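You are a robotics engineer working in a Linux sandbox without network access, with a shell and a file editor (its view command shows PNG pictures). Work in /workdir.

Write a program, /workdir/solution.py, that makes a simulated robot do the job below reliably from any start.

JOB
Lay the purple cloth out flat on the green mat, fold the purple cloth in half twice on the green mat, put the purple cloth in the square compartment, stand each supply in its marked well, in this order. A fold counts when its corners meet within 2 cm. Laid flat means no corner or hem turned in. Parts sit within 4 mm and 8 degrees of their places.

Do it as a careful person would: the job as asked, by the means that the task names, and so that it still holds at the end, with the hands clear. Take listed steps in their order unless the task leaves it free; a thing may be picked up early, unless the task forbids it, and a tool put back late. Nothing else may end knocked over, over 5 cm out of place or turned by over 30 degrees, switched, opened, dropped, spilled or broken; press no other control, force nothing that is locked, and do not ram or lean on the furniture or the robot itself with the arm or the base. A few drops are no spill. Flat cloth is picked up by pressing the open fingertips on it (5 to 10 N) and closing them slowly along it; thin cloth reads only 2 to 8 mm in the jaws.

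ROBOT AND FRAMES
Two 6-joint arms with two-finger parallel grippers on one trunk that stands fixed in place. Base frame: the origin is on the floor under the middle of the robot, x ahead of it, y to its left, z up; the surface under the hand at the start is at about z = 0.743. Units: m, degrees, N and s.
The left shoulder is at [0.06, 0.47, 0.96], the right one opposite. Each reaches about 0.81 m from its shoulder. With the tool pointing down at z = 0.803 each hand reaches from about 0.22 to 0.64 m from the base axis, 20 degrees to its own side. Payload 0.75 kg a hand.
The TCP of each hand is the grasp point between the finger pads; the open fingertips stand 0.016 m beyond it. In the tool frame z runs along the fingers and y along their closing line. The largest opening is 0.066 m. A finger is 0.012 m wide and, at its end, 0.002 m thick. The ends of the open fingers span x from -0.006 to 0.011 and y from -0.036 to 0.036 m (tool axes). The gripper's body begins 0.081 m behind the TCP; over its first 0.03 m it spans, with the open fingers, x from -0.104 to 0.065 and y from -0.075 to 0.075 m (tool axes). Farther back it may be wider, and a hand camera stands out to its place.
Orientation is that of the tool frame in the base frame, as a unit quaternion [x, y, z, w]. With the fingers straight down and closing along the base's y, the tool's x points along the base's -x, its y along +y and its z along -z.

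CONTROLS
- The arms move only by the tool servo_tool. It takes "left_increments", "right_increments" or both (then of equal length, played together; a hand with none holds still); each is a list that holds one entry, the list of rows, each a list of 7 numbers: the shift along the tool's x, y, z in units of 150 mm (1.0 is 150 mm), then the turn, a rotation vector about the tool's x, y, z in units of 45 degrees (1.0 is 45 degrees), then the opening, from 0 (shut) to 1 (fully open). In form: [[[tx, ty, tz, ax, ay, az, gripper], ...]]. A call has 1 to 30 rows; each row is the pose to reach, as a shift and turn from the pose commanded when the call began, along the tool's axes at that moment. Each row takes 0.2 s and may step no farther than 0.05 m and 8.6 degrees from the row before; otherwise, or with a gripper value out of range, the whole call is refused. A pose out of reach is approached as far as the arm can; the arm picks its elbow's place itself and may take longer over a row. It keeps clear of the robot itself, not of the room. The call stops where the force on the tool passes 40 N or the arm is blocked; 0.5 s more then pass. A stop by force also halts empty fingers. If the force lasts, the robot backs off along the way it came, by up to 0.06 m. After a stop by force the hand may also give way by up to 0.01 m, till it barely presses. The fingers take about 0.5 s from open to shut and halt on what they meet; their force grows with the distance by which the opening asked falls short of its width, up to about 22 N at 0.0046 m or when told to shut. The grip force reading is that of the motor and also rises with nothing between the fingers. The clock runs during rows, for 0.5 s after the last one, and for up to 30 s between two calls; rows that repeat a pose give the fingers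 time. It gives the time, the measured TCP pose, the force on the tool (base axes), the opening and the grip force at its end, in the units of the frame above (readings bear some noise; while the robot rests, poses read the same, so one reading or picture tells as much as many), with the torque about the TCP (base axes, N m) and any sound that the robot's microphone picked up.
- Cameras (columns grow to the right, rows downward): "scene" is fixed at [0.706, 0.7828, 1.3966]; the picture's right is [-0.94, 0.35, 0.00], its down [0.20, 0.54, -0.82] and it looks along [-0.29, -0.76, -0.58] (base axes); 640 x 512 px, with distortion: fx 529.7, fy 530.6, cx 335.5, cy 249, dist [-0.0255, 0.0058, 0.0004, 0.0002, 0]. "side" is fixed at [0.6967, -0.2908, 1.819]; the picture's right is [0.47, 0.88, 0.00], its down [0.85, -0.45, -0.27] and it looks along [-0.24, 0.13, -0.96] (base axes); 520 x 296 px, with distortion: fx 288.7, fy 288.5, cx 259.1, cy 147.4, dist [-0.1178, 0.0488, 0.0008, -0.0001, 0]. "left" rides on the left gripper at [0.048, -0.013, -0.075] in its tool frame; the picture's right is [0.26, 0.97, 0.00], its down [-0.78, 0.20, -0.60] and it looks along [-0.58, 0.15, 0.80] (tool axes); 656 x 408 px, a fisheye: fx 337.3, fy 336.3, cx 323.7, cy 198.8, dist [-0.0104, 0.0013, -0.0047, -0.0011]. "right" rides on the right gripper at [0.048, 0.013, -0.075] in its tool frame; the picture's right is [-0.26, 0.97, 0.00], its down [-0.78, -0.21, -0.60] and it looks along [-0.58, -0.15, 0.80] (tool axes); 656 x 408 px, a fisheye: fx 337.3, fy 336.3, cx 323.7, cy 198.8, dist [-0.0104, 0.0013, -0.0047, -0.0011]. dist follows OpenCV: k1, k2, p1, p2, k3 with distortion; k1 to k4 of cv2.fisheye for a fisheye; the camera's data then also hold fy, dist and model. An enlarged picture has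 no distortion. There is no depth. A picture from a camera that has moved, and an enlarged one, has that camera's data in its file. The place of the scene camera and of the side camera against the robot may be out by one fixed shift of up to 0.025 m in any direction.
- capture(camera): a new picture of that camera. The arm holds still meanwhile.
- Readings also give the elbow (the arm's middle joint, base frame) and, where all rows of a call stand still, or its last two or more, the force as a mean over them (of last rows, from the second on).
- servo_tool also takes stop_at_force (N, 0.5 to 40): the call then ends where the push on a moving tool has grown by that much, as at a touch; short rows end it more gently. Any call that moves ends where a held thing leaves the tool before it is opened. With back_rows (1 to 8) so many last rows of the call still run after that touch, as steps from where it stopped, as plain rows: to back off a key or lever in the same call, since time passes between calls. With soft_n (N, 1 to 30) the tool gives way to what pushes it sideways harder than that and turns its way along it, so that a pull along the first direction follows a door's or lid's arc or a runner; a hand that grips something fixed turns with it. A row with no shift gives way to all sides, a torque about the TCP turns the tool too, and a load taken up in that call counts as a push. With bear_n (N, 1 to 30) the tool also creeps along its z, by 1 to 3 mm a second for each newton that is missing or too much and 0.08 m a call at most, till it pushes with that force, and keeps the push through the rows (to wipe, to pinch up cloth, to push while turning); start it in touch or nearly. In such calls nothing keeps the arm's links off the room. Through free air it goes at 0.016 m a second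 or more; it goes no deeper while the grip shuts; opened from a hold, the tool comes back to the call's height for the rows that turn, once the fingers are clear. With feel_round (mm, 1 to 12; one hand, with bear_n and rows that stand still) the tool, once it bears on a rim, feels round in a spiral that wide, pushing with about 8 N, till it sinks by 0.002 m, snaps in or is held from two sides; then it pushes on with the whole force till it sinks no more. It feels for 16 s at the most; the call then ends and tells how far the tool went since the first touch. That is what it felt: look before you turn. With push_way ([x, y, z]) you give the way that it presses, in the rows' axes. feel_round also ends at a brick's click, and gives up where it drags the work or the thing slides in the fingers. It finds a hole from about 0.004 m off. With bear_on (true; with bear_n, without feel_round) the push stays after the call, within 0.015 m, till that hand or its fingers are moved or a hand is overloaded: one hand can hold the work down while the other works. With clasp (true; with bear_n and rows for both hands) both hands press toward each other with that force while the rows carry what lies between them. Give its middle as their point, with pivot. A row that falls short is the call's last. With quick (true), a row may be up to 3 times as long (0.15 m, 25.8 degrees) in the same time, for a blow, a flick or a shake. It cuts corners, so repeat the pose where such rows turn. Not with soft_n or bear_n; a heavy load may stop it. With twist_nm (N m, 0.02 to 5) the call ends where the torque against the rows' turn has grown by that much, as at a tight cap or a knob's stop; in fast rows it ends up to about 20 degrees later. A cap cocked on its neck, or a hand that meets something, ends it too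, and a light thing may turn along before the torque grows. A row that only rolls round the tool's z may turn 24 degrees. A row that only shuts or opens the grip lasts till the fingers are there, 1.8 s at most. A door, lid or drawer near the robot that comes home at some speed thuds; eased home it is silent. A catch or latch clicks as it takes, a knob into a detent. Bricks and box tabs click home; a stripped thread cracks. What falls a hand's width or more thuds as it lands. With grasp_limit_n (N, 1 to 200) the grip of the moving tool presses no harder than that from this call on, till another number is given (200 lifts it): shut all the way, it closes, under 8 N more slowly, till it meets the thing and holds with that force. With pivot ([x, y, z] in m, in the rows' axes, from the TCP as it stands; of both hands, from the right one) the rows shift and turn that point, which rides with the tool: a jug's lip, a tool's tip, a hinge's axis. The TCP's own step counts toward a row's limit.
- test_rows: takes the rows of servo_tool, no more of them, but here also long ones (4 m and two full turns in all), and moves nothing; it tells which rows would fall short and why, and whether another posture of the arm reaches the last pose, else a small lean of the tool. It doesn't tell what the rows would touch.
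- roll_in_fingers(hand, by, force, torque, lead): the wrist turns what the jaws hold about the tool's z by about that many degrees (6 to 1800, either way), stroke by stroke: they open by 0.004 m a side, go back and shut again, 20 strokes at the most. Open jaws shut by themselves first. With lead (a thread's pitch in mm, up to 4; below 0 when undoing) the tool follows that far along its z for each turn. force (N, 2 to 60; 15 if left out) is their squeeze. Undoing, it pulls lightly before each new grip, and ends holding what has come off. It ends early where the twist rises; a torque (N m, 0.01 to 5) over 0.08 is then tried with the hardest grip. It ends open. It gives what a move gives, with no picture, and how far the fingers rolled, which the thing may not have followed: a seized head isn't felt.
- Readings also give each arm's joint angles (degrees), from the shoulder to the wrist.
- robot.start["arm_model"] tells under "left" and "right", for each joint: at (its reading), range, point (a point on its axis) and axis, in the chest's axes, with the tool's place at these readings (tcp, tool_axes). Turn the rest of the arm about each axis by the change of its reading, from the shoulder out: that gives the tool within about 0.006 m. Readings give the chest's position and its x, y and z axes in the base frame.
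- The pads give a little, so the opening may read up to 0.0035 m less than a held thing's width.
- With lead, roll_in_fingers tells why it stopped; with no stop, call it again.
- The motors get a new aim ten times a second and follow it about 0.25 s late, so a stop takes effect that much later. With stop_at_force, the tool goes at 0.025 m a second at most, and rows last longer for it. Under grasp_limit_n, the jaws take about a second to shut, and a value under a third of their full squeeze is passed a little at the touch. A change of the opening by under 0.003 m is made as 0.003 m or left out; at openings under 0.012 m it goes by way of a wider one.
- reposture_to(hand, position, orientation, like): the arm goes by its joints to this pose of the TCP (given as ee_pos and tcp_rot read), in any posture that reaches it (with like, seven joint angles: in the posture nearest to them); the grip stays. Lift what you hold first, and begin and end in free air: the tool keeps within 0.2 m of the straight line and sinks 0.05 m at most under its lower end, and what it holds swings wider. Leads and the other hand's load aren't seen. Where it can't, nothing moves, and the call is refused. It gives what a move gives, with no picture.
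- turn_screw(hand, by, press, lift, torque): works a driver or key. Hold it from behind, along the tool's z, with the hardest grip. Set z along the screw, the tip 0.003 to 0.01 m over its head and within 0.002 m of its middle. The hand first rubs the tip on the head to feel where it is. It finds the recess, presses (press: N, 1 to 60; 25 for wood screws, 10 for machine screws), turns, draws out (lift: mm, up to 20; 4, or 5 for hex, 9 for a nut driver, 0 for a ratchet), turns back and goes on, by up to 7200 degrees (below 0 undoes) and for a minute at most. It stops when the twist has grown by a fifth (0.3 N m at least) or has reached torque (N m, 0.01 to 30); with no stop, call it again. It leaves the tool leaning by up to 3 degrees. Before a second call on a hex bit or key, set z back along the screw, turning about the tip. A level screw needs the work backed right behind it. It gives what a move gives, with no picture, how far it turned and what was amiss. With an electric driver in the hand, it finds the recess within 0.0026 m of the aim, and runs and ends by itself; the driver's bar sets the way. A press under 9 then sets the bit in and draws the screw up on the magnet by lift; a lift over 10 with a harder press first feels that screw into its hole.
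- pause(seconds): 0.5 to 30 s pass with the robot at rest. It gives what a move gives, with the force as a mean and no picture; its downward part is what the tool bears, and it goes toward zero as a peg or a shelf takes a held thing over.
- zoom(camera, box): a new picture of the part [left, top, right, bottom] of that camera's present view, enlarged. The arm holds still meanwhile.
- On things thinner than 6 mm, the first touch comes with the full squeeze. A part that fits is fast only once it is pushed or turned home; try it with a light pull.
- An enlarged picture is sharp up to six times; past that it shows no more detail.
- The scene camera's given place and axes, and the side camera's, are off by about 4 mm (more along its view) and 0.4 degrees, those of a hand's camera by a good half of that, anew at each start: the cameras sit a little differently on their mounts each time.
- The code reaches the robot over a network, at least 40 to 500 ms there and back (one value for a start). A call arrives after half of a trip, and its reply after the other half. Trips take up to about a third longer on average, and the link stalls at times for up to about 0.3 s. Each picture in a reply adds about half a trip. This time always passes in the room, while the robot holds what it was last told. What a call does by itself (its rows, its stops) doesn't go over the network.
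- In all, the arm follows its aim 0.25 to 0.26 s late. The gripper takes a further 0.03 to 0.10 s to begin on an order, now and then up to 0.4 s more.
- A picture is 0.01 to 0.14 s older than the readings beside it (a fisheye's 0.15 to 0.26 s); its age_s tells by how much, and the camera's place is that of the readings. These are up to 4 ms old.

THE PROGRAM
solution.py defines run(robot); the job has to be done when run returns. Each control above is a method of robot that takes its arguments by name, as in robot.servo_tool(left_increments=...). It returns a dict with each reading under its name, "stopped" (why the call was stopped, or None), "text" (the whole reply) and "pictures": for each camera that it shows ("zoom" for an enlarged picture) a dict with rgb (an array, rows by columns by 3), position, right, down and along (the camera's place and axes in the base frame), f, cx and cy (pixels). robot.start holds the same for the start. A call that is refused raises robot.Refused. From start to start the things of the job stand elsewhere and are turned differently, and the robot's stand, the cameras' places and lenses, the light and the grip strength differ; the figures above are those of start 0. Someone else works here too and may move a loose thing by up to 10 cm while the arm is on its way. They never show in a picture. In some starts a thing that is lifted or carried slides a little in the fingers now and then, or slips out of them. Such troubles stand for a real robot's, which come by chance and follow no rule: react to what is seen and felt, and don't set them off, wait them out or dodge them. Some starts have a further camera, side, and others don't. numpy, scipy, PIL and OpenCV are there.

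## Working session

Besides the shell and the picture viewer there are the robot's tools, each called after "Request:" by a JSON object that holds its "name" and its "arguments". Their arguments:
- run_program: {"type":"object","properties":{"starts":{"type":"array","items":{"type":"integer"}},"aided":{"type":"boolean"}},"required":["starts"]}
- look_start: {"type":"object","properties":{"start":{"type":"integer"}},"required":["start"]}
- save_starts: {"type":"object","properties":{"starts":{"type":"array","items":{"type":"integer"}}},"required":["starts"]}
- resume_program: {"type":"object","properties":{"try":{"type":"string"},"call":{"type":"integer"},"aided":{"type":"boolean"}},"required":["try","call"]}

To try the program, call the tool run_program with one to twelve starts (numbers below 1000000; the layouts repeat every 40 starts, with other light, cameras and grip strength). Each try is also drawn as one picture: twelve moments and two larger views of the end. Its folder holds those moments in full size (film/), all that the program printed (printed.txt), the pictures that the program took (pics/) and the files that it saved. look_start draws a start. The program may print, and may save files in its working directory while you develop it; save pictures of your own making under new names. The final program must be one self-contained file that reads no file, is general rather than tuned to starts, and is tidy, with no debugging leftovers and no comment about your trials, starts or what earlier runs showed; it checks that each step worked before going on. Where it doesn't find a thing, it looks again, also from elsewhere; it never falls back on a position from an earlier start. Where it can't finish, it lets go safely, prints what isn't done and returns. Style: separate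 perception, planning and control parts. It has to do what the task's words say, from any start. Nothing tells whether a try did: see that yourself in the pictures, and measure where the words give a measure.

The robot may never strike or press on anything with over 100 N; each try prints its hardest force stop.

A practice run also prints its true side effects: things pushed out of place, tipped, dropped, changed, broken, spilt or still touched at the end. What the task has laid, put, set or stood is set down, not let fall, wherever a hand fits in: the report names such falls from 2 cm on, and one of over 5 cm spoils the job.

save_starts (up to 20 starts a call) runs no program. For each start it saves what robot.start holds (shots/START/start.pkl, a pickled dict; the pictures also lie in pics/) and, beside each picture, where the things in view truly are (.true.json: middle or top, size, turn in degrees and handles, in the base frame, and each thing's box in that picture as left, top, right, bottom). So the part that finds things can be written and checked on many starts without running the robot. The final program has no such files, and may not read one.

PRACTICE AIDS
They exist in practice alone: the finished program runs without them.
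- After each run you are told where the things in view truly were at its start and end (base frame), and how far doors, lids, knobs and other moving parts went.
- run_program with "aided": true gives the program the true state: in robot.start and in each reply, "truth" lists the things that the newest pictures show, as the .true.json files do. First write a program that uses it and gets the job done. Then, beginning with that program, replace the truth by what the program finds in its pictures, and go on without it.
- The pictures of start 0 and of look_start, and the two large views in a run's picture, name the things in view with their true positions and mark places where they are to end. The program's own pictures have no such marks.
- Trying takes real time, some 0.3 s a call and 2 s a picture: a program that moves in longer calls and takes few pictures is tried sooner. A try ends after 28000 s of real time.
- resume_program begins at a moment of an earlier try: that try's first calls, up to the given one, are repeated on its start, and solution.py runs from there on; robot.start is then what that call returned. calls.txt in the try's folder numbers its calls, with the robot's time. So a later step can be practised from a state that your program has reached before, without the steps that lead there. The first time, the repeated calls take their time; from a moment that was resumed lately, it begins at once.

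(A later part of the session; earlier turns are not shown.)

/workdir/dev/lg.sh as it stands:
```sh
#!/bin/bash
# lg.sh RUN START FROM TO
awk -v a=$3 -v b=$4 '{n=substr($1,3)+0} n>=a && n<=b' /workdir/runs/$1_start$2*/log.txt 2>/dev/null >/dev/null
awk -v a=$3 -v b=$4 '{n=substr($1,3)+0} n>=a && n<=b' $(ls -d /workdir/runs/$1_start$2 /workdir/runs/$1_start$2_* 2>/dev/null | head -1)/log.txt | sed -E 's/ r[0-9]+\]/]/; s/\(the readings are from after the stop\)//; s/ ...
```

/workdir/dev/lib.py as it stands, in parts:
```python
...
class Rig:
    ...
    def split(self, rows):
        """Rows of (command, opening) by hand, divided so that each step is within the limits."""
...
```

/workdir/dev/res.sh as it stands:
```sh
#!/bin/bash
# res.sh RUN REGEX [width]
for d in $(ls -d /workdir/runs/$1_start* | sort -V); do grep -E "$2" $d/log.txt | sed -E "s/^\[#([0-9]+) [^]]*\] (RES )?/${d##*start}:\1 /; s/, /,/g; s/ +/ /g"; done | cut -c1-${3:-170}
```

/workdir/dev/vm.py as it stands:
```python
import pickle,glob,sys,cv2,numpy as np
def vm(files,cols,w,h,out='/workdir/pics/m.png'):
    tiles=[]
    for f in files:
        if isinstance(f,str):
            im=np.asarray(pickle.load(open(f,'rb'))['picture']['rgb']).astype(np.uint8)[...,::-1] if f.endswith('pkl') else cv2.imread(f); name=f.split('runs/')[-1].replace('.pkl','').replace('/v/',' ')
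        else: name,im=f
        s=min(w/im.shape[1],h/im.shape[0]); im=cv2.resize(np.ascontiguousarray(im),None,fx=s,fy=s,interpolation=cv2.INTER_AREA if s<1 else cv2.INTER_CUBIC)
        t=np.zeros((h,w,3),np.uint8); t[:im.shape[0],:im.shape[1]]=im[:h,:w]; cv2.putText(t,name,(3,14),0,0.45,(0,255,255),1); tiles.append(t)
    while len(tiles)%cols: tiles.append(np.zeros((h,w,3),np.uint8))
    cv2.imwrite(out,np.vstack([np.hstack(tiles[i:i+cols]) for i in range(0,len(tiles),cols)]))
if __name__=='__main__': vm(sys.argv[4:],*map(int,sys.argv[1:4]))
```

Request:
{"name": "run_program", "arguments": {"starts": [245,248,250,251,252,253,254,255,256,257,258,259], "aided": true}}

```text
start 245: the program ran to its end; ended at 429 s after 304 calls; force stops 0; side effects: kit crepe is still touched; picture: runs/038_start245/film.png
truly, at the start (base frame, m): purple cloth middle [0.469, 0.286, 0.763], its own corners [[0.389, 0.356, 0.741], [0.44, 0.255, 0.741], [0.431, 0.181, 0.741], [0.537, 0.352, 0.741]], 20% lying open; green mat top [0.375, -0.04, 0.743], turned -90.0 degrees; square compartment top [0.402, -0.395, 0.745], turned -90.0 degrees; small foam ball middle [0.405, 0.425, 0.762], turned 96.0 degrees; small glue pot middle [0.32, 0.236, 0.761], turned -145.0 degrees; blue pin tube middle [0.337, 0.332, 0.764], turned 37.0 degrees; red ribbon roll middle [0.239, 0.245, 0.755], turned -146.0 degrees; gold thread bobbin middle [0.234, 0.366, 0.76], turned 34.0 degrees
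truly, at the end (base frame, m): purple cloth middle [0.375, -0.09, 0.837], its own corners [[0.344, -0.121, 0.948], [0.443, -0.1, 0.762], [0.338, -0.02, 0.754], [0.36, -0.129, 0.744]], 11% lying open; green mat top [0.375, -0.04, 0.743], turned -90.0 degrees; square compartment top [0.402, -0.396, 0.745], turned -90.0 degrees; small foam ball middle [0.405, 0.425, 0.762], turned 96.0 degrees; small glue pot middle [0.32, 0.236, 0.761], turned -145.0 degrees; blue pin tube middle [0.337, 0.332, 0.764], turned 37.0 degrees; red ribbon roll middle [0.239, 0.245, 0.755], turned -146.0 degrees; gold thread bobbin middle [0.234, 0.366, 0.76], turned 34.0 degrees; wooden kit case middle [0.36, -0.396, 0.752], turned -90.0 degrees
TimeoutError: practice time limit

start 248: the program ran to its end; ended at 425 s after 272 calls; force stops 0; side effects: none; picture: runs/038_start248/film.png
truly, at the start (base frame, m): purple cloth middle [0.662, 0.312, 0.761], its own corners [[0.601, 0.4, 0.741], [0.57, 0.289, 0.741], [0.581, 0.257, 0.742], [0.705, 0.332, 0.78]], 20% lying open; green mat top [0.525, -0.04, 0.743], turned -90.0 degrees; square compartment top [0.552, -0.395, 0.745], turned -90.0 degrees; small foam ball middle [0.385, 0.367, 0.762], turned -76.0 degrees; small glue pot middle [0.381, 0.285, 0.761], turned -175.0 degrees; blue pin tube middle [0.443, 0.372, 0.764], turned 106.0 degrees; red ribbon roll middle [0.35, 0.22, 0.755], turned -3.0 degrees; gold thread bobbin middle [0.491, 0.227, 0.76], turned 126.0 degrees
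truly, at the end (base frame, m): purple cloth middle [0.545, -0.143, 0.747], its own corners [[0.616, -0.052, 0.748], [0.615, -0.05, 0.746], [0.627, -0.066, 0.746], [0.622, -0.084, 0.748]], 27% lying open; green mat top [0.525, -0.04, 0.743], turned -90.0 degrees; square compartment top [0.552, -0.395, 0.745], turned -90.0 degrees; small foam ball middle [0.385, 0.367, 0.762], turned -76.0 degrees; small glue pot middle [0.381, 0.285, 0.761], turned -175.0 degrees; blue pin tube middle [0.443, 0.372, 0.764], turned 106.0 degrees; red ribbon roll middle [0.35, 0.22, 0.755], turned -3.0 degrees; gold thread bobbin middle [0.491, 0.227, 0.76], turned 126.0 degrees; wooden kit case middle [0.51, -0.395, 0.752], turned -90.0 degrees
TimeoutError: practice time limit

start 250: the program ran to its end; ended at 517 s after 262 calls; force stops 1, the hardest at 40 N; side effects: kit crepe is still touched; picture: runs/038_start250/film.png
truly, at the start (base frame, m): purple cloth middle [0.503, 0.325, 0.763], its own corners [[0.413, 0.382, 0.741], [0.475, 0.288, 0.741], [0.489, 0.21, 0.741], [0.575, 0.387, 0.741]], 20% lying open; green mat top [0.425, -0.04, 0.743], turned -90.0 degrees; square compartment top [0.452, -0.395, 0.745], turned -90.0 degrees; small foam ball middle [0.294, 0.489, 0.762], turned -121.0 degrees; small glue pot middle [0.397, 0.433, 0.761], turned 137.0 degrees; blue pin tube middle [0.301, 0.234, 0.764], turned -55.0 degrees; red ribbon roll middle [0.364, 0.298, 0.755], turned 152.0 degrees; gold thread bobbin middle [0.402, 0.219, 0.76], turned 17.0 degrees; wooden kit case middle [0.41, -0.395, 0.752], turned -90.0 degrees
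truly, at the end (base frame, m): purple cloth middle [0.385, -0.06, 0.746], its own corners [[0.306, 0.095, 0.758], [0.305, -0.211, 0.744], [0.311, -0.222, 0.744], [0.301, 0.094, 0.744]], 48% lying open; green mat top [0.425, -0.04, 0.743], turned -90.0 degrees; square compartment top [0.452, -0.395, 0.745], turned -90.0 degrees; small foam ball middle [0.294, 0.489, 0.762], turned -121.0 degrees; small glue pot middle [0.397, 0.433, 0.761], turned 137.0 degrees; blue pin tube middle [0.301, 0.234, 0.764], turned -55.0 degrees; red ribbon roll middle [0.364, 0.298, 0.755], turned 152.0 degrees; gold thread bobbin middle [0.402, 0.219, 0.76], turned 17.0 degrees; wooden kit case middle [0.41, -0.395, 0.752], turned -90.0 degrees
Setback: an arm met an obstacle.
TimeoutError: practice time limit

start 251: the program ran to its end; ended at 457 s after 317 calls; force stops 0; side effects: none; picture: runs/038_start251/film.png
truly, at the start (base frame, m): purple cloth middle [0.594, 0.295, 0.759], its own corners [[0.511, 0.334, 0.741], [0.564, 0.255, 0.741], [0.56, 0.185, 0.741], [0.709, 0.331, 0.744]], 22% lying open; green mat top [0.475, -0.04, 0.743], turned -90.0 degrees; square compartment top [0.502, -0.395, 0.745], turned -90.0 degrees; small foam ball middle [0.413, 0.321, 0.762], turned -142.0 degrees; small glue pot middle [0.337, 0.242, 0.761], turned -37.0 degrees; blue pin tube middle [0.387, 0.401, 0.764], turned -7.0 degrees; red ribbon roll middle [0.402, 0.243, 0.755], turned 101.0 degrees; gold thread bobbin middle [0.311, 0.451, 0.76], turned -41.0 degrees
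truly, at the end (base frame, m): purple cloth middle [0.455, -0.076, 0.754], its own corners [[0.357, -0.178, 0.744], [0.619, -0.226, 0.753], [0.477, -0.026, 0.744], [0.368, 0.1, 0.744]], 44% lying open; green mat top [0.475, -0.04, 0.743], turned -90.0 degrees; square compartment top [0.502, -0.395, 0.745], turned -90.0 degrees; small foam ball middle [0.413, 0.321, 0.762], turned -142.0 degrees; small glue pot middle [0.337, 0.242, 0.761], turned -37.0 degrees; blue pin tube middle [0.387, 0.401, 0.764], turned -7.0 degrees; red ribbon roll middle [0.402, 0.243, 0.755], turned 101.0 degrees; gold thread bobbin middle [0.311, 0.451, 0.76], turned -41.0 degrees; wooden kit case middle [0.46, -0.395, 0.752], turned -90.0 degrees
TimeoutError: practice time limit

start 252: the program ran to its end; ended at 474 s after 296 calls; force stops 1, the hardest at 50 N; side effects: kit crepe is still touched; picture: runs/038_start252/film.png
truly, at the start (base frame, m): purple cloth middle [0.513, 0.326, 0.765], its own corners [[0.456, 0.427, 0.741], [0.458, 0.29, 0.742], [0.453, 0.227, 0.741], [0.627, 0.386, 0.741]], 21% lying open; green mat top [0.425, -0.04, 0.743], turned -90.0 degrees; square compartment top [0.452, -0.395, 0.745], turned -90.0 degrees; small foam ball middle [0.309, 0.241, 0.762], turned -130.0 degrees; small glue pot middle [0.33, 0.482, 0.761], turned -60.0 degrees; blue pin tube middle [0.34, 0.319, 0.764], turned 73.0 degrees; red ribbon roll middle [0.296, 0.399, 0.755], turned -73.0 degrees; gold thread bobbin middle [0.468, 0.398, 0.76], turned 10.0 degrees
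truly, at the end (base frame, m): purple cloth middle [0.367, -0.025, 0.748], its own corners [[0.439, -0.029, 0.745], [0.318, 0.149, 0.744], [0.527, -0.031, 0.744], [0.342, -0.224, 0.764]], 62% lying open; green mat top [0.425, -0.04, 0.743], turned -90.0 degrees; square compartment top [0.452, -0.395, 0.745], turned -90.0 degrees; small foam ball middle [0.309, 0.241, 0.762], turned -130.0 degrees; small glue pot middle [0.33, 0.482, 0.761], turned -60.0 degrees; blue pin tube middle [0.34, 0.319, 0.764], turned 73.0 degrees; red ribbon roll middle [0.296, 0.399, 0.755], turned -73.0 degrees; gold thread bobbin middle [0.468, 0.399, 0.76], turned 10.0 degrees; wooden kit case middle [0.41, -0.395, 0.752], turned -90.0 degrees
Setback: an arm met an obstacle.
Setback: the corners of a fold do not meet.
TimeoutError: practice time limit

start 253: the program ran to its end; ended at 561 s after 337 calls; force stops 0; side effects: kit crepe is still touched; picture: runs/038_start253/film.png
truly, at the start (base frame, m): purple cloth middle [0.631, 0.321, 0.764], its own corners [[0.537, 0.343, 0.741], [0.603, 0.273, 0.741], [0.602, 0.214, 0.741], [0.624, 0.373, 0.797]], 21% lying open; green mat top [0.525, -0.04, 0.743], turned -90.0 degrees; square compartment top [0.552, -0.395, 0.745], turned -90.0 degrees; small foam ball middle [0.424, 0.265, 0.762], turned -153.0 degrees; small glue pot middle [0.358, 0.413, 0.761], turned -144.0 degrees; blue pin tube middle [0.356, 0.215, 0.764], turned -71.0 degrees; red ribbon roll middle [0.538, 0.43, 0.755], turned 133.0 degrees; gold thread bobbin middle [0.459, 0.326, 0.76], turned -76.0 degrees
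truly, at the end (base frame, m): purple cloth middle [0.427, -0.069, 0.746], its own corners [[0.334, -0.226, 0.75], [0.371, 0.096, 0.745], [0.377, 0.108, 0.747], [0.334, -0.219, 0.748]], 48% lying open; green mat top [0.525, -0.04, 0.743], turned -90.0 degrees; square compartment top [0.552, -0.395, 0.745], turned -90.0 degrees; small foam ball middle [0.424, 0.265, 0.762], turned -153.0 degrees; small glue pot middle [0.358, 0.413, 0.761], turned -144.0 degrees; blue pin tube middle [0.356, 0.215, 0.764], turned -71.0 degrees; red ribbon roll middle [0.538, 0.43, 0.755], turned 133.0 degrees; gold thread bobbin middle [0.459, 0.326, 0.76], turned -76.0 degrees; wooden kit case middle [0.51, -0.395, 0.752], turned -90.0 degrees
TimeoutError: practice time limit

start 254: the program ran to its end; ended at 469 s after 300 calls; force stops 0; side effects: kit crepe is still touched; picture: runs/038_start254/film.png
truly, at the start (base frame, m): purple cloth middle [0.535, 0.339, 0.762], its own corners [[0.461, 0.414, 0.741], [0.474, 0.298, 0.741], [0.497, 0.214, 0.745], [0.599, 0.393, 0.742]], 23% lying open; green mat top [0.425, -0.04, 0.743], turned -90.0 degrees; square compartment top [0.452, -0.395, 0.745], turned -90.0 degrees; small foam ball middle [0.349, 0.399, 0.762], turned -124.0 degrees; small glue pot middle [0.301, 0.244, 0.761], turned -148.0 degrees; blue pin tube middle [0.358, 0.304, 0.764], turned -113.0 degrees; red ribbon roll middle [0.257, 0.307, 0.755], turned -28.0 degrees; gold thread bobbin middle [0.402, 0.229, 0.76], turned 111.0 degrees
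truly, at the end (base frame, m): purple cloth middle [0.175, -0.069, 0.848], its own corners [[0.189, 0.098, 0.77], [0.197, -0.232, 0.77], [0.178, -0.235, 0.77], [0.182, 0.098, 0.773]], 9% lying open; green mat top [0.425, -0.04, 0.743], turned -90.0 degrees; square compartment top [0.452, -0.395, 0.745], turned -90.0 degrees; small foam ball middle [0.349, 0.399, 0.762], turned -124.0 degrees; small glue pot middle [0.301, 0.244, 0.761], turned -148.0 degrees; blue pin tube middle [0.358, 0.304, 0.764], turned -113.0 degrees; red ribbon roll middle [0.257, 0.307, 0.755], turned -28.0 degrees; gold thread bobbin middle [0.402, 0.229, 0.76], turned 111.0 degrees; wooden kit case middle [0.41, -0.395, 0.752], turned -90.0 degrees
Setback: the cloth could not be pinched up for folding.
TimeoutError: practice time limit

start 255: the program ran to its end; ended at 542 s after 278 calls; force stops 0; side effects: kit crepe is still touched; picture: runs/038_start255/film.png
truly, at the start (base frame, m): purple cloth middle [0.577, 0.342, 0.762], its own corners [[0.468, 0.367, 0.741], [0.544, 0.296, 0.741], [0.546, 0.214, 0.741], [0.687, 0.444, 0.742]], 26% lying open; green mat top [0.475, -0.04, 0.743], turned -90.0 degrees; square compartment top [0.502, -0.395, 0.745], turned -90.0 degrees; small foam ball middle [0.419, 0.29, 0.762], turned -122.0 degrees; small glue pot middle [0.307, 0.323, 0.761], turned -1.0 degrees; blue pin tube middle [0.525, 0.445, 0.764], turned 122.0 degrees; red ribbon roll middle [0.329, 0.381, 0.755], turned 162.0 degrees; gold thread bobbin middle [0.338, 0.247, 0.76], turned 177.0 degrees
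truly, at the end (base frame, m): purple cloth middle [0.497, -0.138, 0.747], its own corners [[0.579, -0.066, 0.754], [0.589, -0.075, 0.744], [0.578, -0.053, 0.744], [0.569, -0.047, 0.749]], 27% lying open; green mat top [0.475, -0.04, 0.743], turned -90.0 degrees; square compartment top [0.502, -0.395, 0.745], turned -90.0 degrees; small foam ball middle [0.419, 0.29, 0.762], turned -122.0 degrees; small glue pot middle [0.307, 0.323, 0.761], turned -1.0 degrees; blue pin tube middle [0.525, 0.445, 0.764], turned 122.0 degrees; red ribbon roll middle [0.329, 0.381, 0.755], turned 162.0 degrees; gold thread bobbin middle [0.338, 0.247, 0.76], turned 177.0 degrees; wooden kit case middle [0.46, -0.395, 0.752], turned -90.0 degrees
TimeoutError: practice time limit

start 256: the program ran to its end; ended at 423 s after 279 calls; force stops 0; side effects: none; picture: runs/038_start256/film.png
truly, at the start (base frame, m): purple cloth middle [0.54, 0.307, 0.763], its own corners [[0.445, 0.352, 0.741], [0.521, 0.269, 0.741], [0.531, 0.2, 0.741], [0.55, 0.385, 0.749]], 18% lying open; green mat top [0.425, -0.04, 0.743], turned -90.0 degrees; square compartment top [0.452, -0.395, 0.745], turned -90.0 degrees; small foam ball middle [0.347, 0.234, 0.762], turned -95.0 degrees; small glue pot middle [0.385, 0.477, 0.761], turned -5.0 degrees; blue pin tube middle [0.361, 0.297, 0.764], turned 30.0 degrees; red ribbon roll middle [0.281, 0.26, 0.755], turned -92.0 degrees; gold thread bobbin middle [0.356, 0.351, 0.76], turned -62.0 degrees; wooden kit case middle [0.41, -0.395, 0.752], turned -90.0 degrees
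truly, at the end (base frame, m): purple cloth middle [0.478, -0.165, 0.753], its own corners [[0.433, -0.066, 0.747], [0.584, -0.153, 0.746], [0.413, -0.032, 0.744], [0.351, -0.1, 0.746]], 39% lying open; green mat top [0.425, -0.04, 0.743], turned -90.0 degrees; square compartment top [0.448, -0.414, 0.745], turned -92.0 degrees; small foam ball middle [0.347, 0.234, 0.762], turned -95.0 degrees; small glue pot middle [0.385, 0.477, 0.761], turned -5.0 degrees; blue pin tube middle [0.361, 0.297, 0.764], turned 30.0 degrees; red ribbon roll middle [0.281, 0.26, 0.755], turned -92.0 degrees; gold thread bobbin middle [0.356, 0.351, 0.76], turned -62.0 degrees; wooden kit case middle [0.406, -0.413, 0.752], turned -92.0 degrees
Setback: the cloth does not lie folded in the compartment.
TimeoutError: practice time limit

start 257: the program ran to its end; ended at 437 s after 281 calls; force stops 0; side effects: kit crepe is still touched; picture: runs/038_start257/film.png
truly, at the start (base frame, m): purple cloth middle [0.533, 0.312, 0.766], its own corners [[0.482, 0.407, 0.741], [0.488, 0.288, 0.741], [0.468, 0.223, 0.741], [0.558, 0.383, 0.756]], 18% lying open; green mat top [0.425, -0.04, 0.743], turned -90.0 degrees; square compartment top [0.452, -0.395, 0.745], turned -90.0 degrees; small foam ball middle [0.276, 0.293, 0.762], turned -73.0 degrees; small glue pot middle [0.319, 0.213, 0.761], turned 55.0 degrees; blue pin tube middle [0.369, 0.327, 0.764], turned 68.0 degrees; red ribbon roll middle [0.388, 0.434, 0.755], turned 10.0 degrees; gold thread bobbin middle [0.379, 0.236, 0.76], turned 75.0 degrees
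truly, at the end (base frame, m): purple cloth middle [0.36, -0.058, 0.748], its own corners [[0.536, -0.082, 0.744], [0.317, 0.142, 0.759], [0.483, -0.025, 0.748], [0.275, -0.278, 0.756]], 56% lying open; green mat top [0.425, -0.04, 0.743], turned -90.0 degrees; square compartment top [0.452, -0.395, 0.745], turned -90.0 degrees; small foam ball middle [0.276, 0.293, 0.762], turned -73.0 degrees; small glue pot middle [0.319, 0.213, 0.761], turned 55.0 degrees; blue pin tube middle [0.369, 0.327, 0.764], turned 68.0 degrees; red ribbon roll middle [0.388, 0.434, 0.755], turned 10.0 degrees; gold thread bobbin middle [0.379, 0.236, 0.76], turned 75.0 degrees; wooden kit case middle [0.41, -0.395, 0.752], turned -90.0 degrees
TimeoutError: practice time limit

start 258: the program ran to its end; ended at 544 s after 305 calls; force stops 0; side effects: kit crepe is still touched; picture: runs/038_start258/film.png
truly, at the start (base frame, m): purple cloth middle [0.526, 0.314, 0.766], its own corners [[0.434, 0.37, 0.742], [0.504, 0.278, 0.741], [0.518, 0.206, 0.741], [0.506, 0.383, 0.761]], 18% lying open; green mat top [0.425, -0.04, 0.743], turned -90.0 degrees; square compartment top [0.452, -0.395, 0.745], turned -90.0 degrees; small foam ball middle [0.385, 0.413, 0.762], turned 6.0 degrees; small glue pot middle [0.294, 0.254, 0.761], turned 85.0 degrees; blue pin tube middle [0.252, 0.442, 0.764], turned 50.0 degrees; red ribbon roll middle [0.381, 0.323, 0.755], turned -87.0 degrees; gold thread bobbin middle [0.408, 0.225, 0.76], turned -170.0 degrees; wooden kit case middle [0.41, -0.395, 0.752], turned -90.0 degrees
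truly, at the end (base frame, m): purple cloth middle [0.388, -0.07, 0.746], its own corners [[0.306, 0.082, 0.749], [0.31, -0.22, 0.744], [0.312, -0.226, 0.744], [0.305, 0.081, 0.744]], 47% lying open; green mat top [0.425, -0.04, 0.743], turned -90.0 degrees; square compartment top [0.452, -0.395, 0.745], turned -90.0 degrees; small foam ball middle [0.385, 0.413, 0.762], turned 6.0 degrees; small glue pot middle [0.294, 0.254, 0.761], turned 85.0 degrees; blue pin tube middle [0.252, 0.442, 0.764], turned 50.0 degrees; red ribbon roll middle [0.381, 0.323, 0.755], turned -87.0 degrees; gold thread bobbin middle [0.408, 0.225, 0.76], turned -170.0 degrees; wooden kit case middle [0.41, -0.395, 0.752], turned -90.0 degrees
Setback: an arm cannot go on.
TimeoutError: practice time limit

start 259: the program ran to its end; ended at 496 s after 291 calls; force stops 0; side effects: kit crepe is still touched; picture: runs/038_start259/film.png
truly, at the start (base frame, m): purple cloth middle [0.547, 0.303, 0.761], its own corners [[0.446, 0.352, 0.741], [0.515, 0.26, 0.741], [0.519, 0.199, 0.741], [0.618, 0.382, 0.741]], 21% lying open; green mat top [0.425, -0.04, 0.743], turned -90.0 degrees; square compartment top [0.452, -0.395, 0.745], turned -90.0 degrees; small foam ball middle [0.409, 0.439, 0.762], turned -154.0 degrees; small glue pot middle [0.288, 0.367, 0.761], turned 132.0 degrees; blue pin tube middle [0.323, 0.223, 0.764], turned -137.0 degrees; red ribbon roll middle [0.298, 0.289, 0.755], turned -151.0 degrees; gold thread bobbin middle [0.378, 0.272, 0.76], turned -136.0 degrees
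truly, at the end (base frame, m): purple cloth middle [0.359, -0.119, 0.751], its own corners [[0.291, -0.031, 0.744], [0.285, -0.036, 0.752], [0.281, -0.037, 0.752], [0.284, -0.037, 0.746]], 23% lying open; green mat top [0.425, -0.04, 0.743], turned -90.0 degrees; square compartment top [0.452, -0.395, 0.745], turned -90.0 degrees; small foam ball middle [0.409, 0.439, 0.762], turned -154.0 degrees; small glue pot middle [0.288, 0.367, 0.761], turned 132.0 degrees; blue pin tube middle [0.323, 0.223, 0.764], turned -137.0 degrees; red ribbon roll middle [0.298, 0.289, 0.755], turned -151.0 degrees; gold thread bobbin middle [0.378, 0.272, 0.76], turned -136.0 degrees; wooden kit case middle [0.41, -0.395, 0.752], turned -90.0 degrees
Setback: the corners of a fold do not meet.
TimeoutError: practice time limit
```

```bash
cd /workdir/dev; ./res.sh 038 "RES (pinch 2|fold2|released [0-9]|boxed|SETBACK)|CHECKPOINT flat|Error" 120 | grep -v Timeout
```

```text
245:150 CHECKPOINT flat
245:187 pinch 2 15.0 [3.2,3.8] [[-136,94],[-150,78],[143,89],[133,87]]
245:199 fold2 [171,174,168,169] [[8,4,3,2],[2,2,3,2]]
245:200 released 40 [[-7,11,12],[-14,-7,1],[-4,3,4],[26,-7,1]]
245:257 boxed 28 [[10,10,16],[-6,-12,9],[0,3,10],[-3,-1,3]]
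248:154 CHECKPOINT flat
248:195 pinch 2 10.0 [2.7,3.8] [[-146,75],[-161,71],[152,81],[152,83]]
248:219 pinch 2 12.0 [10.2,2.9] [[-137,80],[-152,77],[149,76],[149,75]]
248:238 pinch 2 14.0 [3.9,3.2] [[-138,73],[-153,70],[143,81],[146,79]]
248:248 fold2 [169,167,170,179] [[12,5,5,4],[2,2,2,2]]
248:249 released 23 [[11,4,5],[-8,-5,5],[-10,-6,3],[6,6,2]]
250:131 SETBACK an arm met an obstacle ['unfold','pick_up','nip_edge','stroke','work','send','rows_played']
250:193 CHECKPOINT flat
250:231 pinch 2 10.0 [3.7,2.2] [[-141,87],[-152,82],[149,84],[149,80]]
250:251 pinch 2 12.0 [7.3,3.3] [[-128,86],[-139,82],[134,86],[134,81]]
251:126 CHECKPOINT flat
251:166 pinch 2 15.0 [3.4,2.9] [[-146,85],[-152,86],[145,83],[142,85]]
251:190 pinch 2 17.0 [4.5,4.1] [[-139,82],[-146,83],[143,85],[130,90]]
251:200 fold2 [172,168,170,179] [[14,5,4,3],[2,3,2,3]]
251:201 released 27 [[8,8,10],[-8,-1,2],[-9,-12,1],[8,6,1]]
251:264 boxed 44 [[26,10,16],[-9,-4,11],[-10,-13,8],[-6,6,7]]
252:86 SETBACK an arm met an obstacle ['unfold','pick_up','nip_edge','stroke','work','send','rows_played']
252:146 CHECKPOINT flat
252:180 pinch 2 10.0 [3.7,3.7] [[-157,79],[-162,74],[150,88],[141,90]]
252:192 fold2 [171,164,168,183] [[18,1,3,4],[3,3,2,2]]
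252:193 released 32 [[1,5,7],[-14,-16,13],[5,6,6],[9,5,3]]
252:194 SETBACK the corners of a fold do not meet ['fold_twice']
253:254 CHECKPOINT flat
253:296 pinch 2 15.0 [2.5,3.6] [[-157,79],[-158,72],[158,80],[146,85]]
253:317 pinch 2 17.0 [9.5,4.8] [[-152,79],[-145,79],[150,79],[136,83]]
253:336 pinch 2 19.0 [10.1,2.2] [[-153,70],[-146,71],[146,80],[133,84]]
254:114 CHECKPOINT flat
254:148 pinch 2 10.0 [2.7,3.1] [[-152,76],[-162,72],[155,83],[151,87]]
254:165 pinch 2 12.0 [2.7,3.1] [[-153,76],[-160,73],[158,70],[152,76]]
254:185 pinch 2 14.0 [3.5,2.7] [[-149,80],[-154,81],[149,82],[128,95]]
254:205 pinch 2 16.0 [9.0,9.0] [[-150,76],[-154,77],[147,82],[132,91]]
254:210 SETBACK the cloth could not be pinched up for folding ['fold_twice','fold_in_half']
254:286 CHECKPOINT flat
255:168 CHECKPOINT flat
255:202 pinch 2 15.0 [3.1,3.3] [[-142,90],[-155,80],[143,92],[138,93]]
255:223 pinch 2 17.0 [4.3,4.1] [[-133,84],[-146,76],[133,84],[122,87]]
255:233 fold2 [173,171,165,167] [[10,2,6,3],[5,3,2,6]]
255:234 released 36 [[-5,-1,10],[-12,-8,6],[-4,-1,1],[20,10,1]]
256:87 CHECKPOINT flat
256:124 pinch 2 10.0 [2.6,3.3] [[-155,80],[-166,74],[154,84],[146,94]]
256:144 pinch 2 12.0 [2.6,6.9] [[-156,78],[-164,74],[151,74],[147,82]]
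256:164 pinch 2 14.0 [4.0,2.6] [[-150,83],[-153,84],[149,76],[134,88]]
256:185 pinch 2 16.0 [4.0,4.0] [[-142,82],[-143,83],[134,81],[119,92]]
256:197 fold2 [170,170,167,177] [[6,4,4,5],[2,2,2,2]]
256:198 released 29 [[-7,0,5],[-4,5,1],[-6,-10,1],[19,5,1]]
256:257 boxed 68 [[33,1,10],[21,5,9],[-34,-8,17],[-21,1,16]]
256:258 SETBACK the cloth does not lie folded in the compartment ['stow_cloth']
257:95 CHECKPOINT flat
257:133 pinch 2 15.0 [3.6,3.3] [[-151,80],[-155,81],[150,88],[152,88]]
257:145 fold2 [173,173,166,166] [[6,4,4,3],[3,2,2,2]]
257:146 released 10 [[4,1,4],[-6,-2,3],[0,1,3],[3,1,1]]
257:220 boxed 21 [[15,1,9],[-5,-3,7],[-5,0,5],[-5,2,3]]
258:123 SETBACK an arm cannot go on ['unfold','pick_up','nip_edge','touch','follow','send']
258:274 CHECKPOINT flat
259:123 CHECKPOINT flat
259:159 pinch 2 15.0 [3.7,3.3] [[-154,78],[-153,77],[150,89],[145,89]]
259:171 fold2 [185,172,170,175] [[6,19,5,5],[3,4,2,3]]
259:172 released 25 [[5,10,15],[-5,-2,1],[-8,-8,4],[8,-1,1]]
259:173 SETBACK the corners of a fold do not meet ['fold_twice']
259:246 CHECKPOINT flat
259:286 pinch 2 15.0 [3.4,3.2] [[-151,83],[-154,81],[149,85],[152,86]]
```

```bash
cd /workdir/dev; for s in 245 248 251 255 256 257; do sed -n '/RES fold2/,/RES box /p' /workdir/runs/038_start$s/log.txt | grep -E "RES (slid|variant|nipped|dragged|box)|  force" | sed -E "s/^\[#([0-9]+) [^]]*\] +(RES )?/$s:\1 /; s/, /,/g; s/ +/ /g; s/array//g" | cut -c1-90; done
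```

```text
245:207 force {'r': [0.3,0.7,1.4]} [([-3.3,-5.6,15.8])] level [0.1]
245:208 slid -85 [-4. -3. 5.] [2,6,3] 0.2
245:212 slid 39 [[-8,10,12],[-13,-8,1],[-4,3,3],[26,-4,1]]
245:212 variant 46 -3
245:216 force {'r': [0.8,0.6,2.5]} [([-5.1,-4.1,13.1])] level [0.6]
245:219 nipped [('r',7.7,46,0)]
245:226 force {'r': [0.6,0.3,0.1]} [([ 0.1,-0.2, 9.5])] level [-0.9]
245:233 slid 39 [[-1,11,13],[-16,-8,1],[-7,3,3],[23,-5,1]]
245:233 variant 30 8
245:238 force {'r': [1.1,0.2,2.0]} [([-6.6,-3.9,10.6])] level [4.6]
245:242 nipped [('r',3.2,30,0)]
245:244 dragged 29 [[10,11,16],[-6,-12,9],[0,2,10],[-4,-2,3]]
245:251 force {'r': [0.5,0.3,1.0]} [([-0.7,-0.5, 8.3])] level [-0.9]
245:257 boxed 28 [[10,10,16],[-6,-12,9],[0,3,10],[-3,-1,3]]
245:258 box -11 [169,162,169,176] [[2,4,3,11],[2,3,2,4]]
248:256 force {'r': [-0.8,-0.2,0.7]} [([-3.3,-1.1, 8.8])] level [-0.0]
248:257 slid -95 [-2. 0. 10.] [-3,1,2] -0.4
248:261 slid 24 [[12,3,5],[-8,-4,5],[-10,-5,3],[6,6,3]]
248:261 variant 46 -3
248:265 force {'r': [1.2,0.1,2.1]} [([-2. ,-0.1, 9.4])] level [0.9]
248:268 nipped [('r',2.0,46,0)]
251:208 force {'r': [0.1,0.3,0.9]} [([-2.9,-4. ,10.4])] level [-0.1]
251:209 slid -87 [-10. -4. 8.] [-3,5,3] -0.0
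251:213 slid 26 [[8,8,11],[-8,-2,3],[-7,-11,1],[7,6,1]]
251:213 variant 46 -3
251:217 force {'r': [0.2,0.8,2.3]} [([-6.1,-4.1,13. ])] level [0.8]
251:221 nipped [('r',2.0,46,0)]
251:234 force {'r': [-1.0,-1.9,-0.3]} [([3.8,1.6,8.3])] level [-1.0]
251:241 slid 37 [[17,10,12],[-10,-3,4],[-10,-13,1],[4,6,2]]
251:241 variant 30 8
251:245 force {'r': [0.8,-0.4,1.5]} [([-2.4,-0.1,12.5])] level [4.5]
251:249 nipped [('r',2.7,30,0)]
251:251 dragged 43 [[27,8,17],[-9,-4,12],[-10,-12,10],[-7,7,9]]
251:258 force {'r': [1.8,-1.3,0.3]} [([-5.1,-1.2,11. ])] level [-0.9]
251:264 boxed 44 [[26,10,16],[-9,-4,11],[-10,-13,8],[-6,6,7]]
251:265 box -8 [170,159,177,173] [[5,6,8,9],[2,6,5,3]]
255:241 force {'r': [0.6,-0.1,1.1]} [([-1.5,-2. ,13.4])] level [0.1]
255:242 slid -87 [-10. -5. 9.] [-4,2,3] 0.1
255:246 slid 36 [[-3,-2,12],[-11,-9,6],[-4,-1,1],[18,11,1]]
255:246 variant 30 8
255:253 force {'r': [-0.5,-1.0,1.6]} [([-12.7, -6.7, 16.1])] level [4.6]
255:256 nipped [('r',8.4,30,0)]
255:267 force {'r': [-1.9,-1.4,-0.1]} [([ 0.4,-0.2, 6.6])] level [-0.9]
255:274 slid 35 [[6,0,11],[-13,-10,6],[-7,-1,1],[15,10,1]]
255:274 variant 46 8
255:278 force {'r': [-0.5,-0.3,1.7]} [([-2.3,-1.9,10. ])] level [3.2]
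256:205 force {'r': [0.3,1.5,0.8]} [([-1.8,-2.6, 9.5])] level [-0.2]
256:206 slid -89 [-5. -3. 6.] [-2,2,3] -0.0
256:210 slid 29 [[-6,-1,5],[-4,4,1],[-6,-10,1],[17,6,1]]
256:210 variant 46 8
256:215 force {'r': [0.3,1.1,1.4]} [([-6.1,-2.8,12.8])] level [3.3]
256:218 nipped [('r',4.6,46,0)]
256:229 force {'r': [-0.7,-0.9,-0.4]} [([2.9,2.6,5.9])] level [-1.1]
256:236 slid 29 [[-4,1,5],[-5,4,1],[-7,-10,1],[18,5,1]]
256:236 variant 46 -3
256:241 force {'r': [1.1,-0.9,2.0]} [([-1.8,-1. ,12.7])] level [0.7]
256:244 nipped [('r',2.6,46,0)]
256:246 dragged 60 [[27,0,14],[24,5,10],[-32,-8,16],[-20,1,16]]
256:252 force {'r': [-0.6,0.6,-0.1]} [([-2.8,-0.7, 9.5])] level [-0.8]
256:257 boxed 68 [[33,1,10],[21,5,9],[-34,-8,17],[-21,1,16]]
256:258 box 18 [172,159,205,175] [[4,7,5,15],[2,3,7,3]]
257:154 force {'r': [0.8,0.6,0.8]} [([0.5,0. ,9.6])] level [-0.2]
257:155 slid -91 [-8. -5. 3.] [-1,1,4] -0.2
257:159 slid 12 [[5,1,4],[-6,-3,3],[0,1,3],[3,1,1]]
257:159 variant 46 -3
257:165 force {'r': [0.8,1.0,2.6]} [([-5.9,-3. ,16.8])] level [0.8]
257:169 nipped [('r',5.3,46,0)]
257:179 force {'r': [1.6,-0.2,-0.1]} [([-1.2,-0.1, 7. ])] level [-0.9]
257:191 force {'r': [-0.8,0.0,0.8]} [([ 1.6, 1.7,12.5])] level [0.0]
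257:192 slid -5 [4. 4. 6.] [-1,1,3] -0.1
257:196 slid 19 [[12,0,5],[-7,-2,3],[-3,1,3],[-1,1,1]]
257:196 variant 30 8
257:201 force {'r': [1.0,-0.7,1.7]} [([-1.9, 0. ,14.4])] level [4.5]
257:205 nipped [('r',3.6,30,0)]
257:207 dragged 21 [[15,0,8],[-4,-3,7],[-5,0,5],[-5,2,3]]
257:214 force {'r': [-2.3,0.5,0.1]} [([-5.1,-0.5,13.8])] level [-0.8]
257:220 boxed 21 [[15,1,9],[-5,-3,7],[-5,0,5],[-5,2,3]]
257:221 box -2 [166,161,170,173] [[4,8,6,5],[3,4,2,2]]
```

```bash
cd /workdir/dev; python3 vm.py 6 300 260 $(ls /workdir/runs/038_start{245,251,256,257}/d_*_{rel,boxs}.png | sort) $(for s in 245 251 255 256 257 248 252 259; do ls /workdir/runs/038_start$s/d_*_Fs.png | sed -n 2p; done) && echo ok
```

```text
ok
```

View /workdir/pics/m.png

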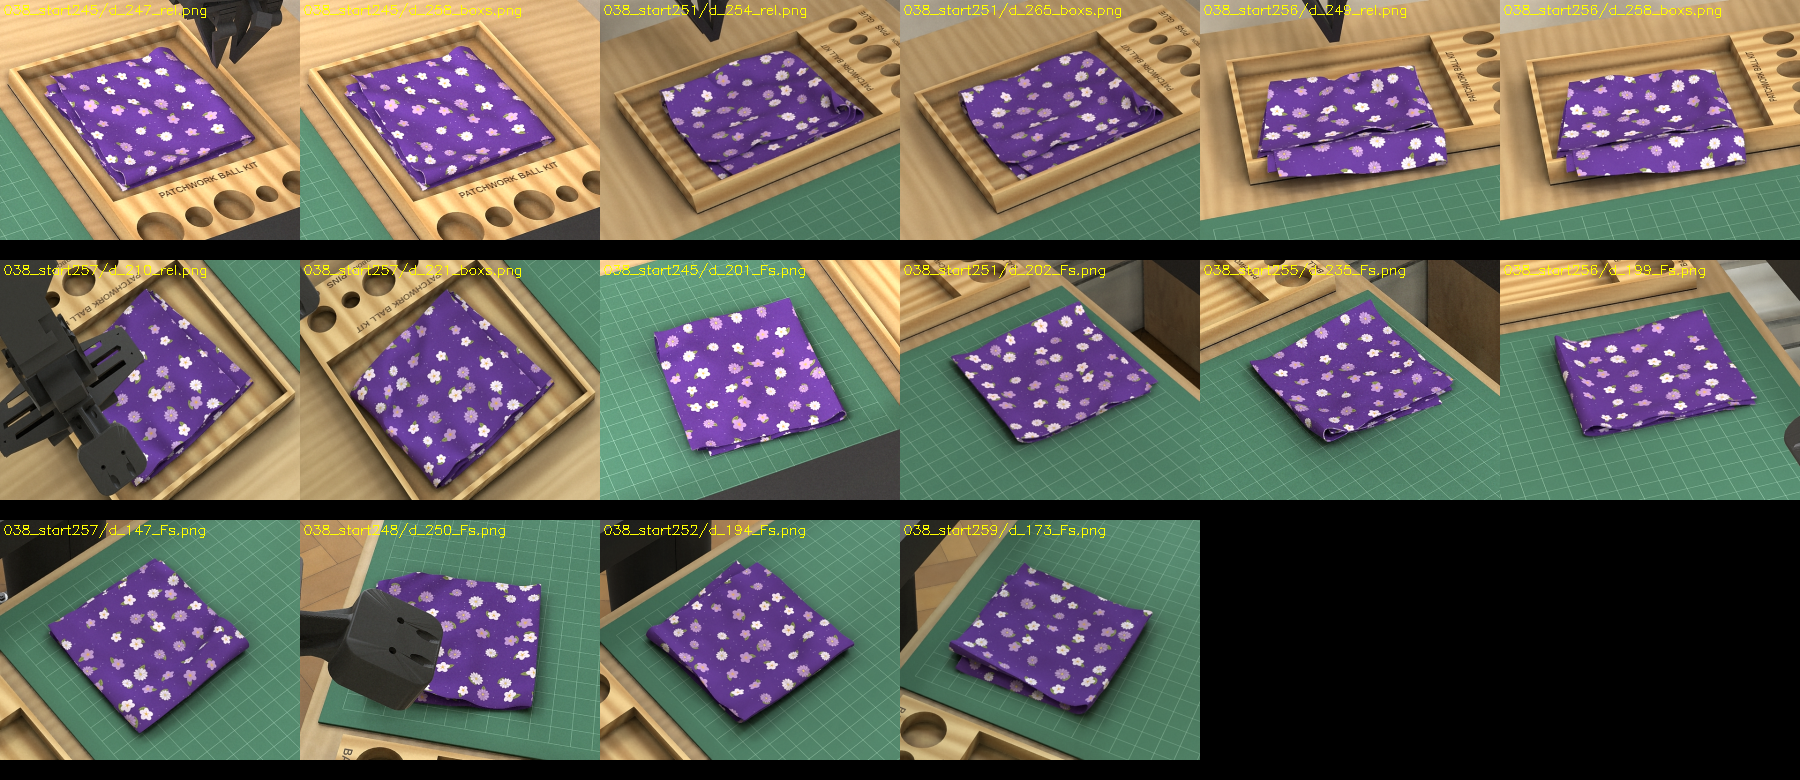

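```bash
cd /workdir/dev; cat > /tmp/x.py <<'E'
import glob,re,numpy as np,collections
for pat in ('02[0-9]','03[0-6]','038'):
    C=collections.defaultdict(list)
    for f in sorted(glob.glob(f'/workdir/runs/{pat}_start*/log.txt')):
        for l in open(f):
            if 'RES nipped' in l:
                try:
                    for h,g,b,t in eval(l.split('nipped')[1]): C[22 if b<=23 else 26 if b<28 else 30 if b<34 else 38].append(g)
                except Exception: pass
    print(pat,{b:(len(g),int((np.array(g)<0.7).sum()),int((np.array(g)>5).sum())) for b,g in sorted(C.items())})
seqs=[]
for f in sorted(glob.glob('/workdir/runs/038_start*/log.txt')):
    cur=[]
    for l in open(f):
        if '  step' in l: cur.append(eval(l.split('step')[1]))
        elif '  force' in l: seqs.append(cur); cur=[]
print(collections.Counter((len(s[0]),len(s)) for s in seqs))
for s in [s for s in seqs if len(s)>=5][:60:4]: print(str(s).replace(' ',''))
E
python3 - < /tmp/x.py; ./lg.sh 038 250 124 131 150 | grep -v step;  ./lg.sh 038 252 78 86 150 | grep -v step; ./res.sh 038 "RES released \[" 100
```

```text
02[0-9] {22: (192, 37, 2), 26: (47, 3, 2), 30: (36, 1, 1), 38: (8, 0, 2)}
03[0-6] {22: (440, 46, 5), 26: (45, 1, 2), 30: (72, 9, 5), 38: (7, 0, 0)}
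038 {22: (96, 7, 0), 26: (4, 0, 0), 30: (22, 2, 1), 38: (9, 1, 2)}
Counter({(2, 1): 56, (1, 1): 46, (2, 2): 37, (2, 3): 22, (1, 2): 11, (2, 4): 10, (1, 3): 8, (2, 5): 4, (1, 4): 4, (2, 6): 3, (1, 5): 2})
[[(9.7,-0.5),(2.7,0.3)],[(13.2,-0.5),(2.8,0.2)],[(12.5,-0.5),(5.4,-0.1)],[(14.0,-0.6),(6.8,-0.1)],[(7.9,-0.5),(9.3,-0.1)]]
[[(18.5,-0.2),(7.1,0.2)],[(18.0,-0.2),(9.6,0.1)],[(16.3,-0.2),(13.1,-0.1)],[(17.3,-0.3),(13.6,-0.1)],[(17.6,-0.2),(13.7,-0.1)]]
[[(7.4,-0.0),(2.6,0.1)],[(5.9,-0.0),(3.0,0.2)],[(5.7,0.1),(5.1,-0.2)],[(5.1,0.2),(8.5,0.1)],[(6.9,0.2),(9.1,0.2)]]
[#124 246s]   edge right 1
[#130 256s]   force {'l': [-1.5, 0.3, 2.6], 'r': [0.2, -0.7, 1.2]} [array([-6.4,  6.6,  9.4]), array([ 0. ,  0.3, 11.6])] level [1.3, -1.1]
[#131 258s]  ['stopped in row 6 (left hand): F 40 N ']
[#131 258s] RES SETBACK an arm met an obstacle ['unfold', 'pick_up', 'nip_edge', 'stroke', 'work', 'send', 'rows_played']
[#79 116s] RES 2 after skew: area 0.55 open 0.54  [[-92, -233, 1], [37, -40, 3], [-176, 189, 12], [105, 37, 1]]
[#81 121s]   edge left 2
[#82 121s]   edge right 0
[#85 126s]   force {'l': [-0.2, 0.9, 0.5], 'r': [0.8, 2.3, 4.0]} [array([-1.4,  1.2, 11.2]), array([-5.1, -8.7, 10.3])] level [-1.6, -1.1]
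[#86 127s]  ['stopped in row 5 (left hand): F 50 N ']
[#86 127s] RES SETBACK an arm met an obstacle ['unfold', 'pick_up', 'nip_edge', 'stroke', 'work', 'send', 'rows_played']
245:172 released [[-7,-4,5,1],[-2,-9,14,3]]
248:179 released [[1,10,5,1],[0,4,3,1]]
250:216 released [[-4,5,1,1],[4,6,15,1]]
251:148 released [[1,6,10,1],[-1,0,4,1]]
252:166 released [[-1,-5,2,1],[-1,-10,18,1]]
253:281 released [[-2,-6,8,5],[-3,-6,3,4]]
254:137 released [[-1,6,10,9],[-1,4,5,1]]
255:188 released [[2,-3,10,1],[-1,-5,8,7]]
256:109 released [[-1,2,3,1],[-2,5,6,1]]
257:118 released [[-1,6,3,1],[1,3,4,1]]
258:293 released [[-2,6,1,1],[2,1,6,1]]
259:147 released [[-1,-2,10,1],[0,-5,3,1]]
259:272 released [[-1,3,5,5],[-2,4,2,1]]<string>:1: SyntaxWarning: 'float' object is not subscriptable; perhaps you missed a comma?
<string>:1: SyntaxWarning: 'float' object is not subscriptable; perhaps you missed a comma?
<string>:1: SyntaxWarning: 'float' object is not subscriptable; perhaps you missed a comma?
<string>:1: SyntaxWarning: 'float' object is not subscriptable; perhaps you missed a comma?
<string>:1: SyntaxWarning: 'float' object is not subscriptable; perhaps you missed a comma?
<string>:1: SyntaxWarning: 'float' object is not subscriptable; perhaps you missed a comma?
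<string>:1: SyntaxWarning: 'float' object is not subscriptable; perhaps you missed a comma?
<string>:1: SyntaxWarning: 'float' object is not subscriptable; perhaps you missed a comma?
<string>:1: SyntaxWarning: 'float' object is not subscriptable; perhaps you missed a comma?
<string>:1: SyntaxWarning: 'float' object is not subscriptable; perhaps you missed a comma?
<string>:1: SyntaxWarning: 'float' object is not subscriptable; perhaps you missed a comma?
<string>:1: SyntaxWarning: 'float' object is not subscriptable; perhaps you missed a comma?
<string>:1: SyntaxWarning: 'float' object is not subscriptable; perhaps you missed a comma?
<string>:1: SyntaxWarning: 'float' object is not subscriptable; perhaps you missed a comma?
<string>:1: SyntaxWarning: 'float' object is not subscriptable; perhaps you missed a comma?
<string>:1: SyntaxWarning: 'float' object is not subscriptable; perhaps you missed a comma?
<string>:1: SyntaxWarning: 'float' object is not subscriptable; perhaps you missed a comma?
<string>:1: SyntaxWarning: 'float' object is not subscriptable; perhaps you missed a comma?
<string>:1: SyntaxWarning: 'float' object is not subscriptable; perhaps you missed a comma?
<string>:1: SyntaxWarning: 'float' object is not subscriptable; perhaps you missed a comma?
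<string>:1: SyntaxWarning: 'float' object is not subscriptable; perhaps you missed a comma?
<string>:1: SyntaxWarning: 'float' object is not subscriptable; perhaps you missed a comma?
<string>:1: SyntaxWarning: 'float' object is not subscriptable; perhaps you missed a comma?
<string>:1: SyntaxWarning: 'float' object is not subscriptable; perhaps you missed a comma?
<string>:1: SyntaxWarning: 'float' object is not subscriptable; perhaps you missed a comma?
<string>:1: SyntaxWarning: 'float' object is not subscriptable; perhaps you missed a comma?
<string>:1: SyntaxWarning: 'float' object is not subscriptable; perhaps you missed a comma?
<string>:1: SyntaxWarning: 'float' object is not subscriptable; perhaps you missed a comma?
<string>:1: SyntaxWarning: 'float' object is not subscriptable; perhaps you missed a comma?
<string>:1: SyntaxWarning: 'float' object is not subscriptable; perhaps you missed a comma?
<string>:1: SyntaxWarning: 'float' object is not subscriptable; perhaps you missed a comma?
<string>:1: SyntaxWarning: 'float' object is not subscriptable; perhaps you missed a comma?
<string>:1: SyntaxWarning: 'float' object is not subscriptable; perhaps you missed a comma?
<string>:1: SyntaxWarning: 'float' object is not subscriptable; perhaps you missed a comma?
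<string>:1: SyntaxWarning: 'float' object is not subscriptable; perhaps you missed a comma?
<string>:1: SyntaxWarning: 'float' object is not subscriptable; perhaps you missed a comma?
<string>:1: SyntaxWarning: 'float' object is not subscriptable; perhaps you missed a comma?
<string>:1: SyntaxWarning: 'float' object is not subscriptable; perhaps you missed a comma?
<string>:1: SyntaxWarning: 'float' object is not subscriptable; perhaps you missed a comma?
<string>:1: SyntaxWarning: 'float' object is not subscriptable; perhaps you missed a comma?
<string>:1: SyntaxWarning: 'float' object is not subscriptable; perhaps you missed a comma?
<string>:1: SyntaxWarning: 'float' object is not subscriptable; perhaps you missed a comma?
<string>:1: SyntaxWarning: 'float' object is not subscriptable; perhaps you missed a comma?
<string>:1: SyntaxWarning: 'float' object is not subscriptable; perhaps you missed a comma?
<string>:1: SyntaxWarning: 'float' object is not subscriptable; perhaps you missed a comma?
<string>:1: SyntaxWarning: 'float' object is not subscriptable; perhaps you missed a comma?
<string>:1: SyntaxWarning: 'float' object is not subscriptable; perhaps you missed a comma?
<string>:1: SyntaxWarning: 'float' object is not subscriptable; perhaps you missed a comma?
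<string>:1: SyntaxWarning: 'float' object is not subscriptable; perhaps you missed a comma?
<string>:1: SyntaxWarning: 'float' object is not subscriptable; perhaps you missed a comma?
<string>:1: SyntaxWarning: 'float' object is not subscriptable; perhaps you missed a comma?
<string>:1: SyntaxWarning: 'float' object is not subscriptable; perhaps you missed a comma?
<string>:1: SyntaxWarning: 'float' object is not subscriptable; perhaps you missed a comma?
<string>:1: SyntaxWarning: 'float' object is not subscriptable; perhaps you missed a comma?
<string>:1: SyntaxWarning: 'float' object is not subscriptable; perhaps you missed a comma?
<string>:1: SyntaxWarning: 'float' object is not subscriptable; perhaps you missed a comma?
<string>:1: SyntaxWarning: 'float' object is not subscriptable; perhaps you missed a comma?
<string>:1: SyntaxWarning: 'float' object is not subscriptable; perhaps you missed a comma?
<string>:1: SyntaxWarning: 'float' object is not subscriptable; perhaps you missed a comma?
<string>:1: SyntaxWarning: 'float' object is not subscriptable; perhaps you missed a comma?
<string>:1: SyntaxWarning: 'float' object is not subscriptable; perhaps you missed a comma?
<string>:1: SyntaxWarning: 'float' object is not subscriptable; perhaps you missed a comma?
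<string>:1: SyntaxWarning: 'float' object is not subscriptable; perhaps you missed a comma?
<string>:1: SyntaxWarning: 'float' object is not subscriptable; perhaps you missed a comma?
<string>:1: SyntaxWarning: 'float' object is not subscriptable; perhaps you missed a comma?
```

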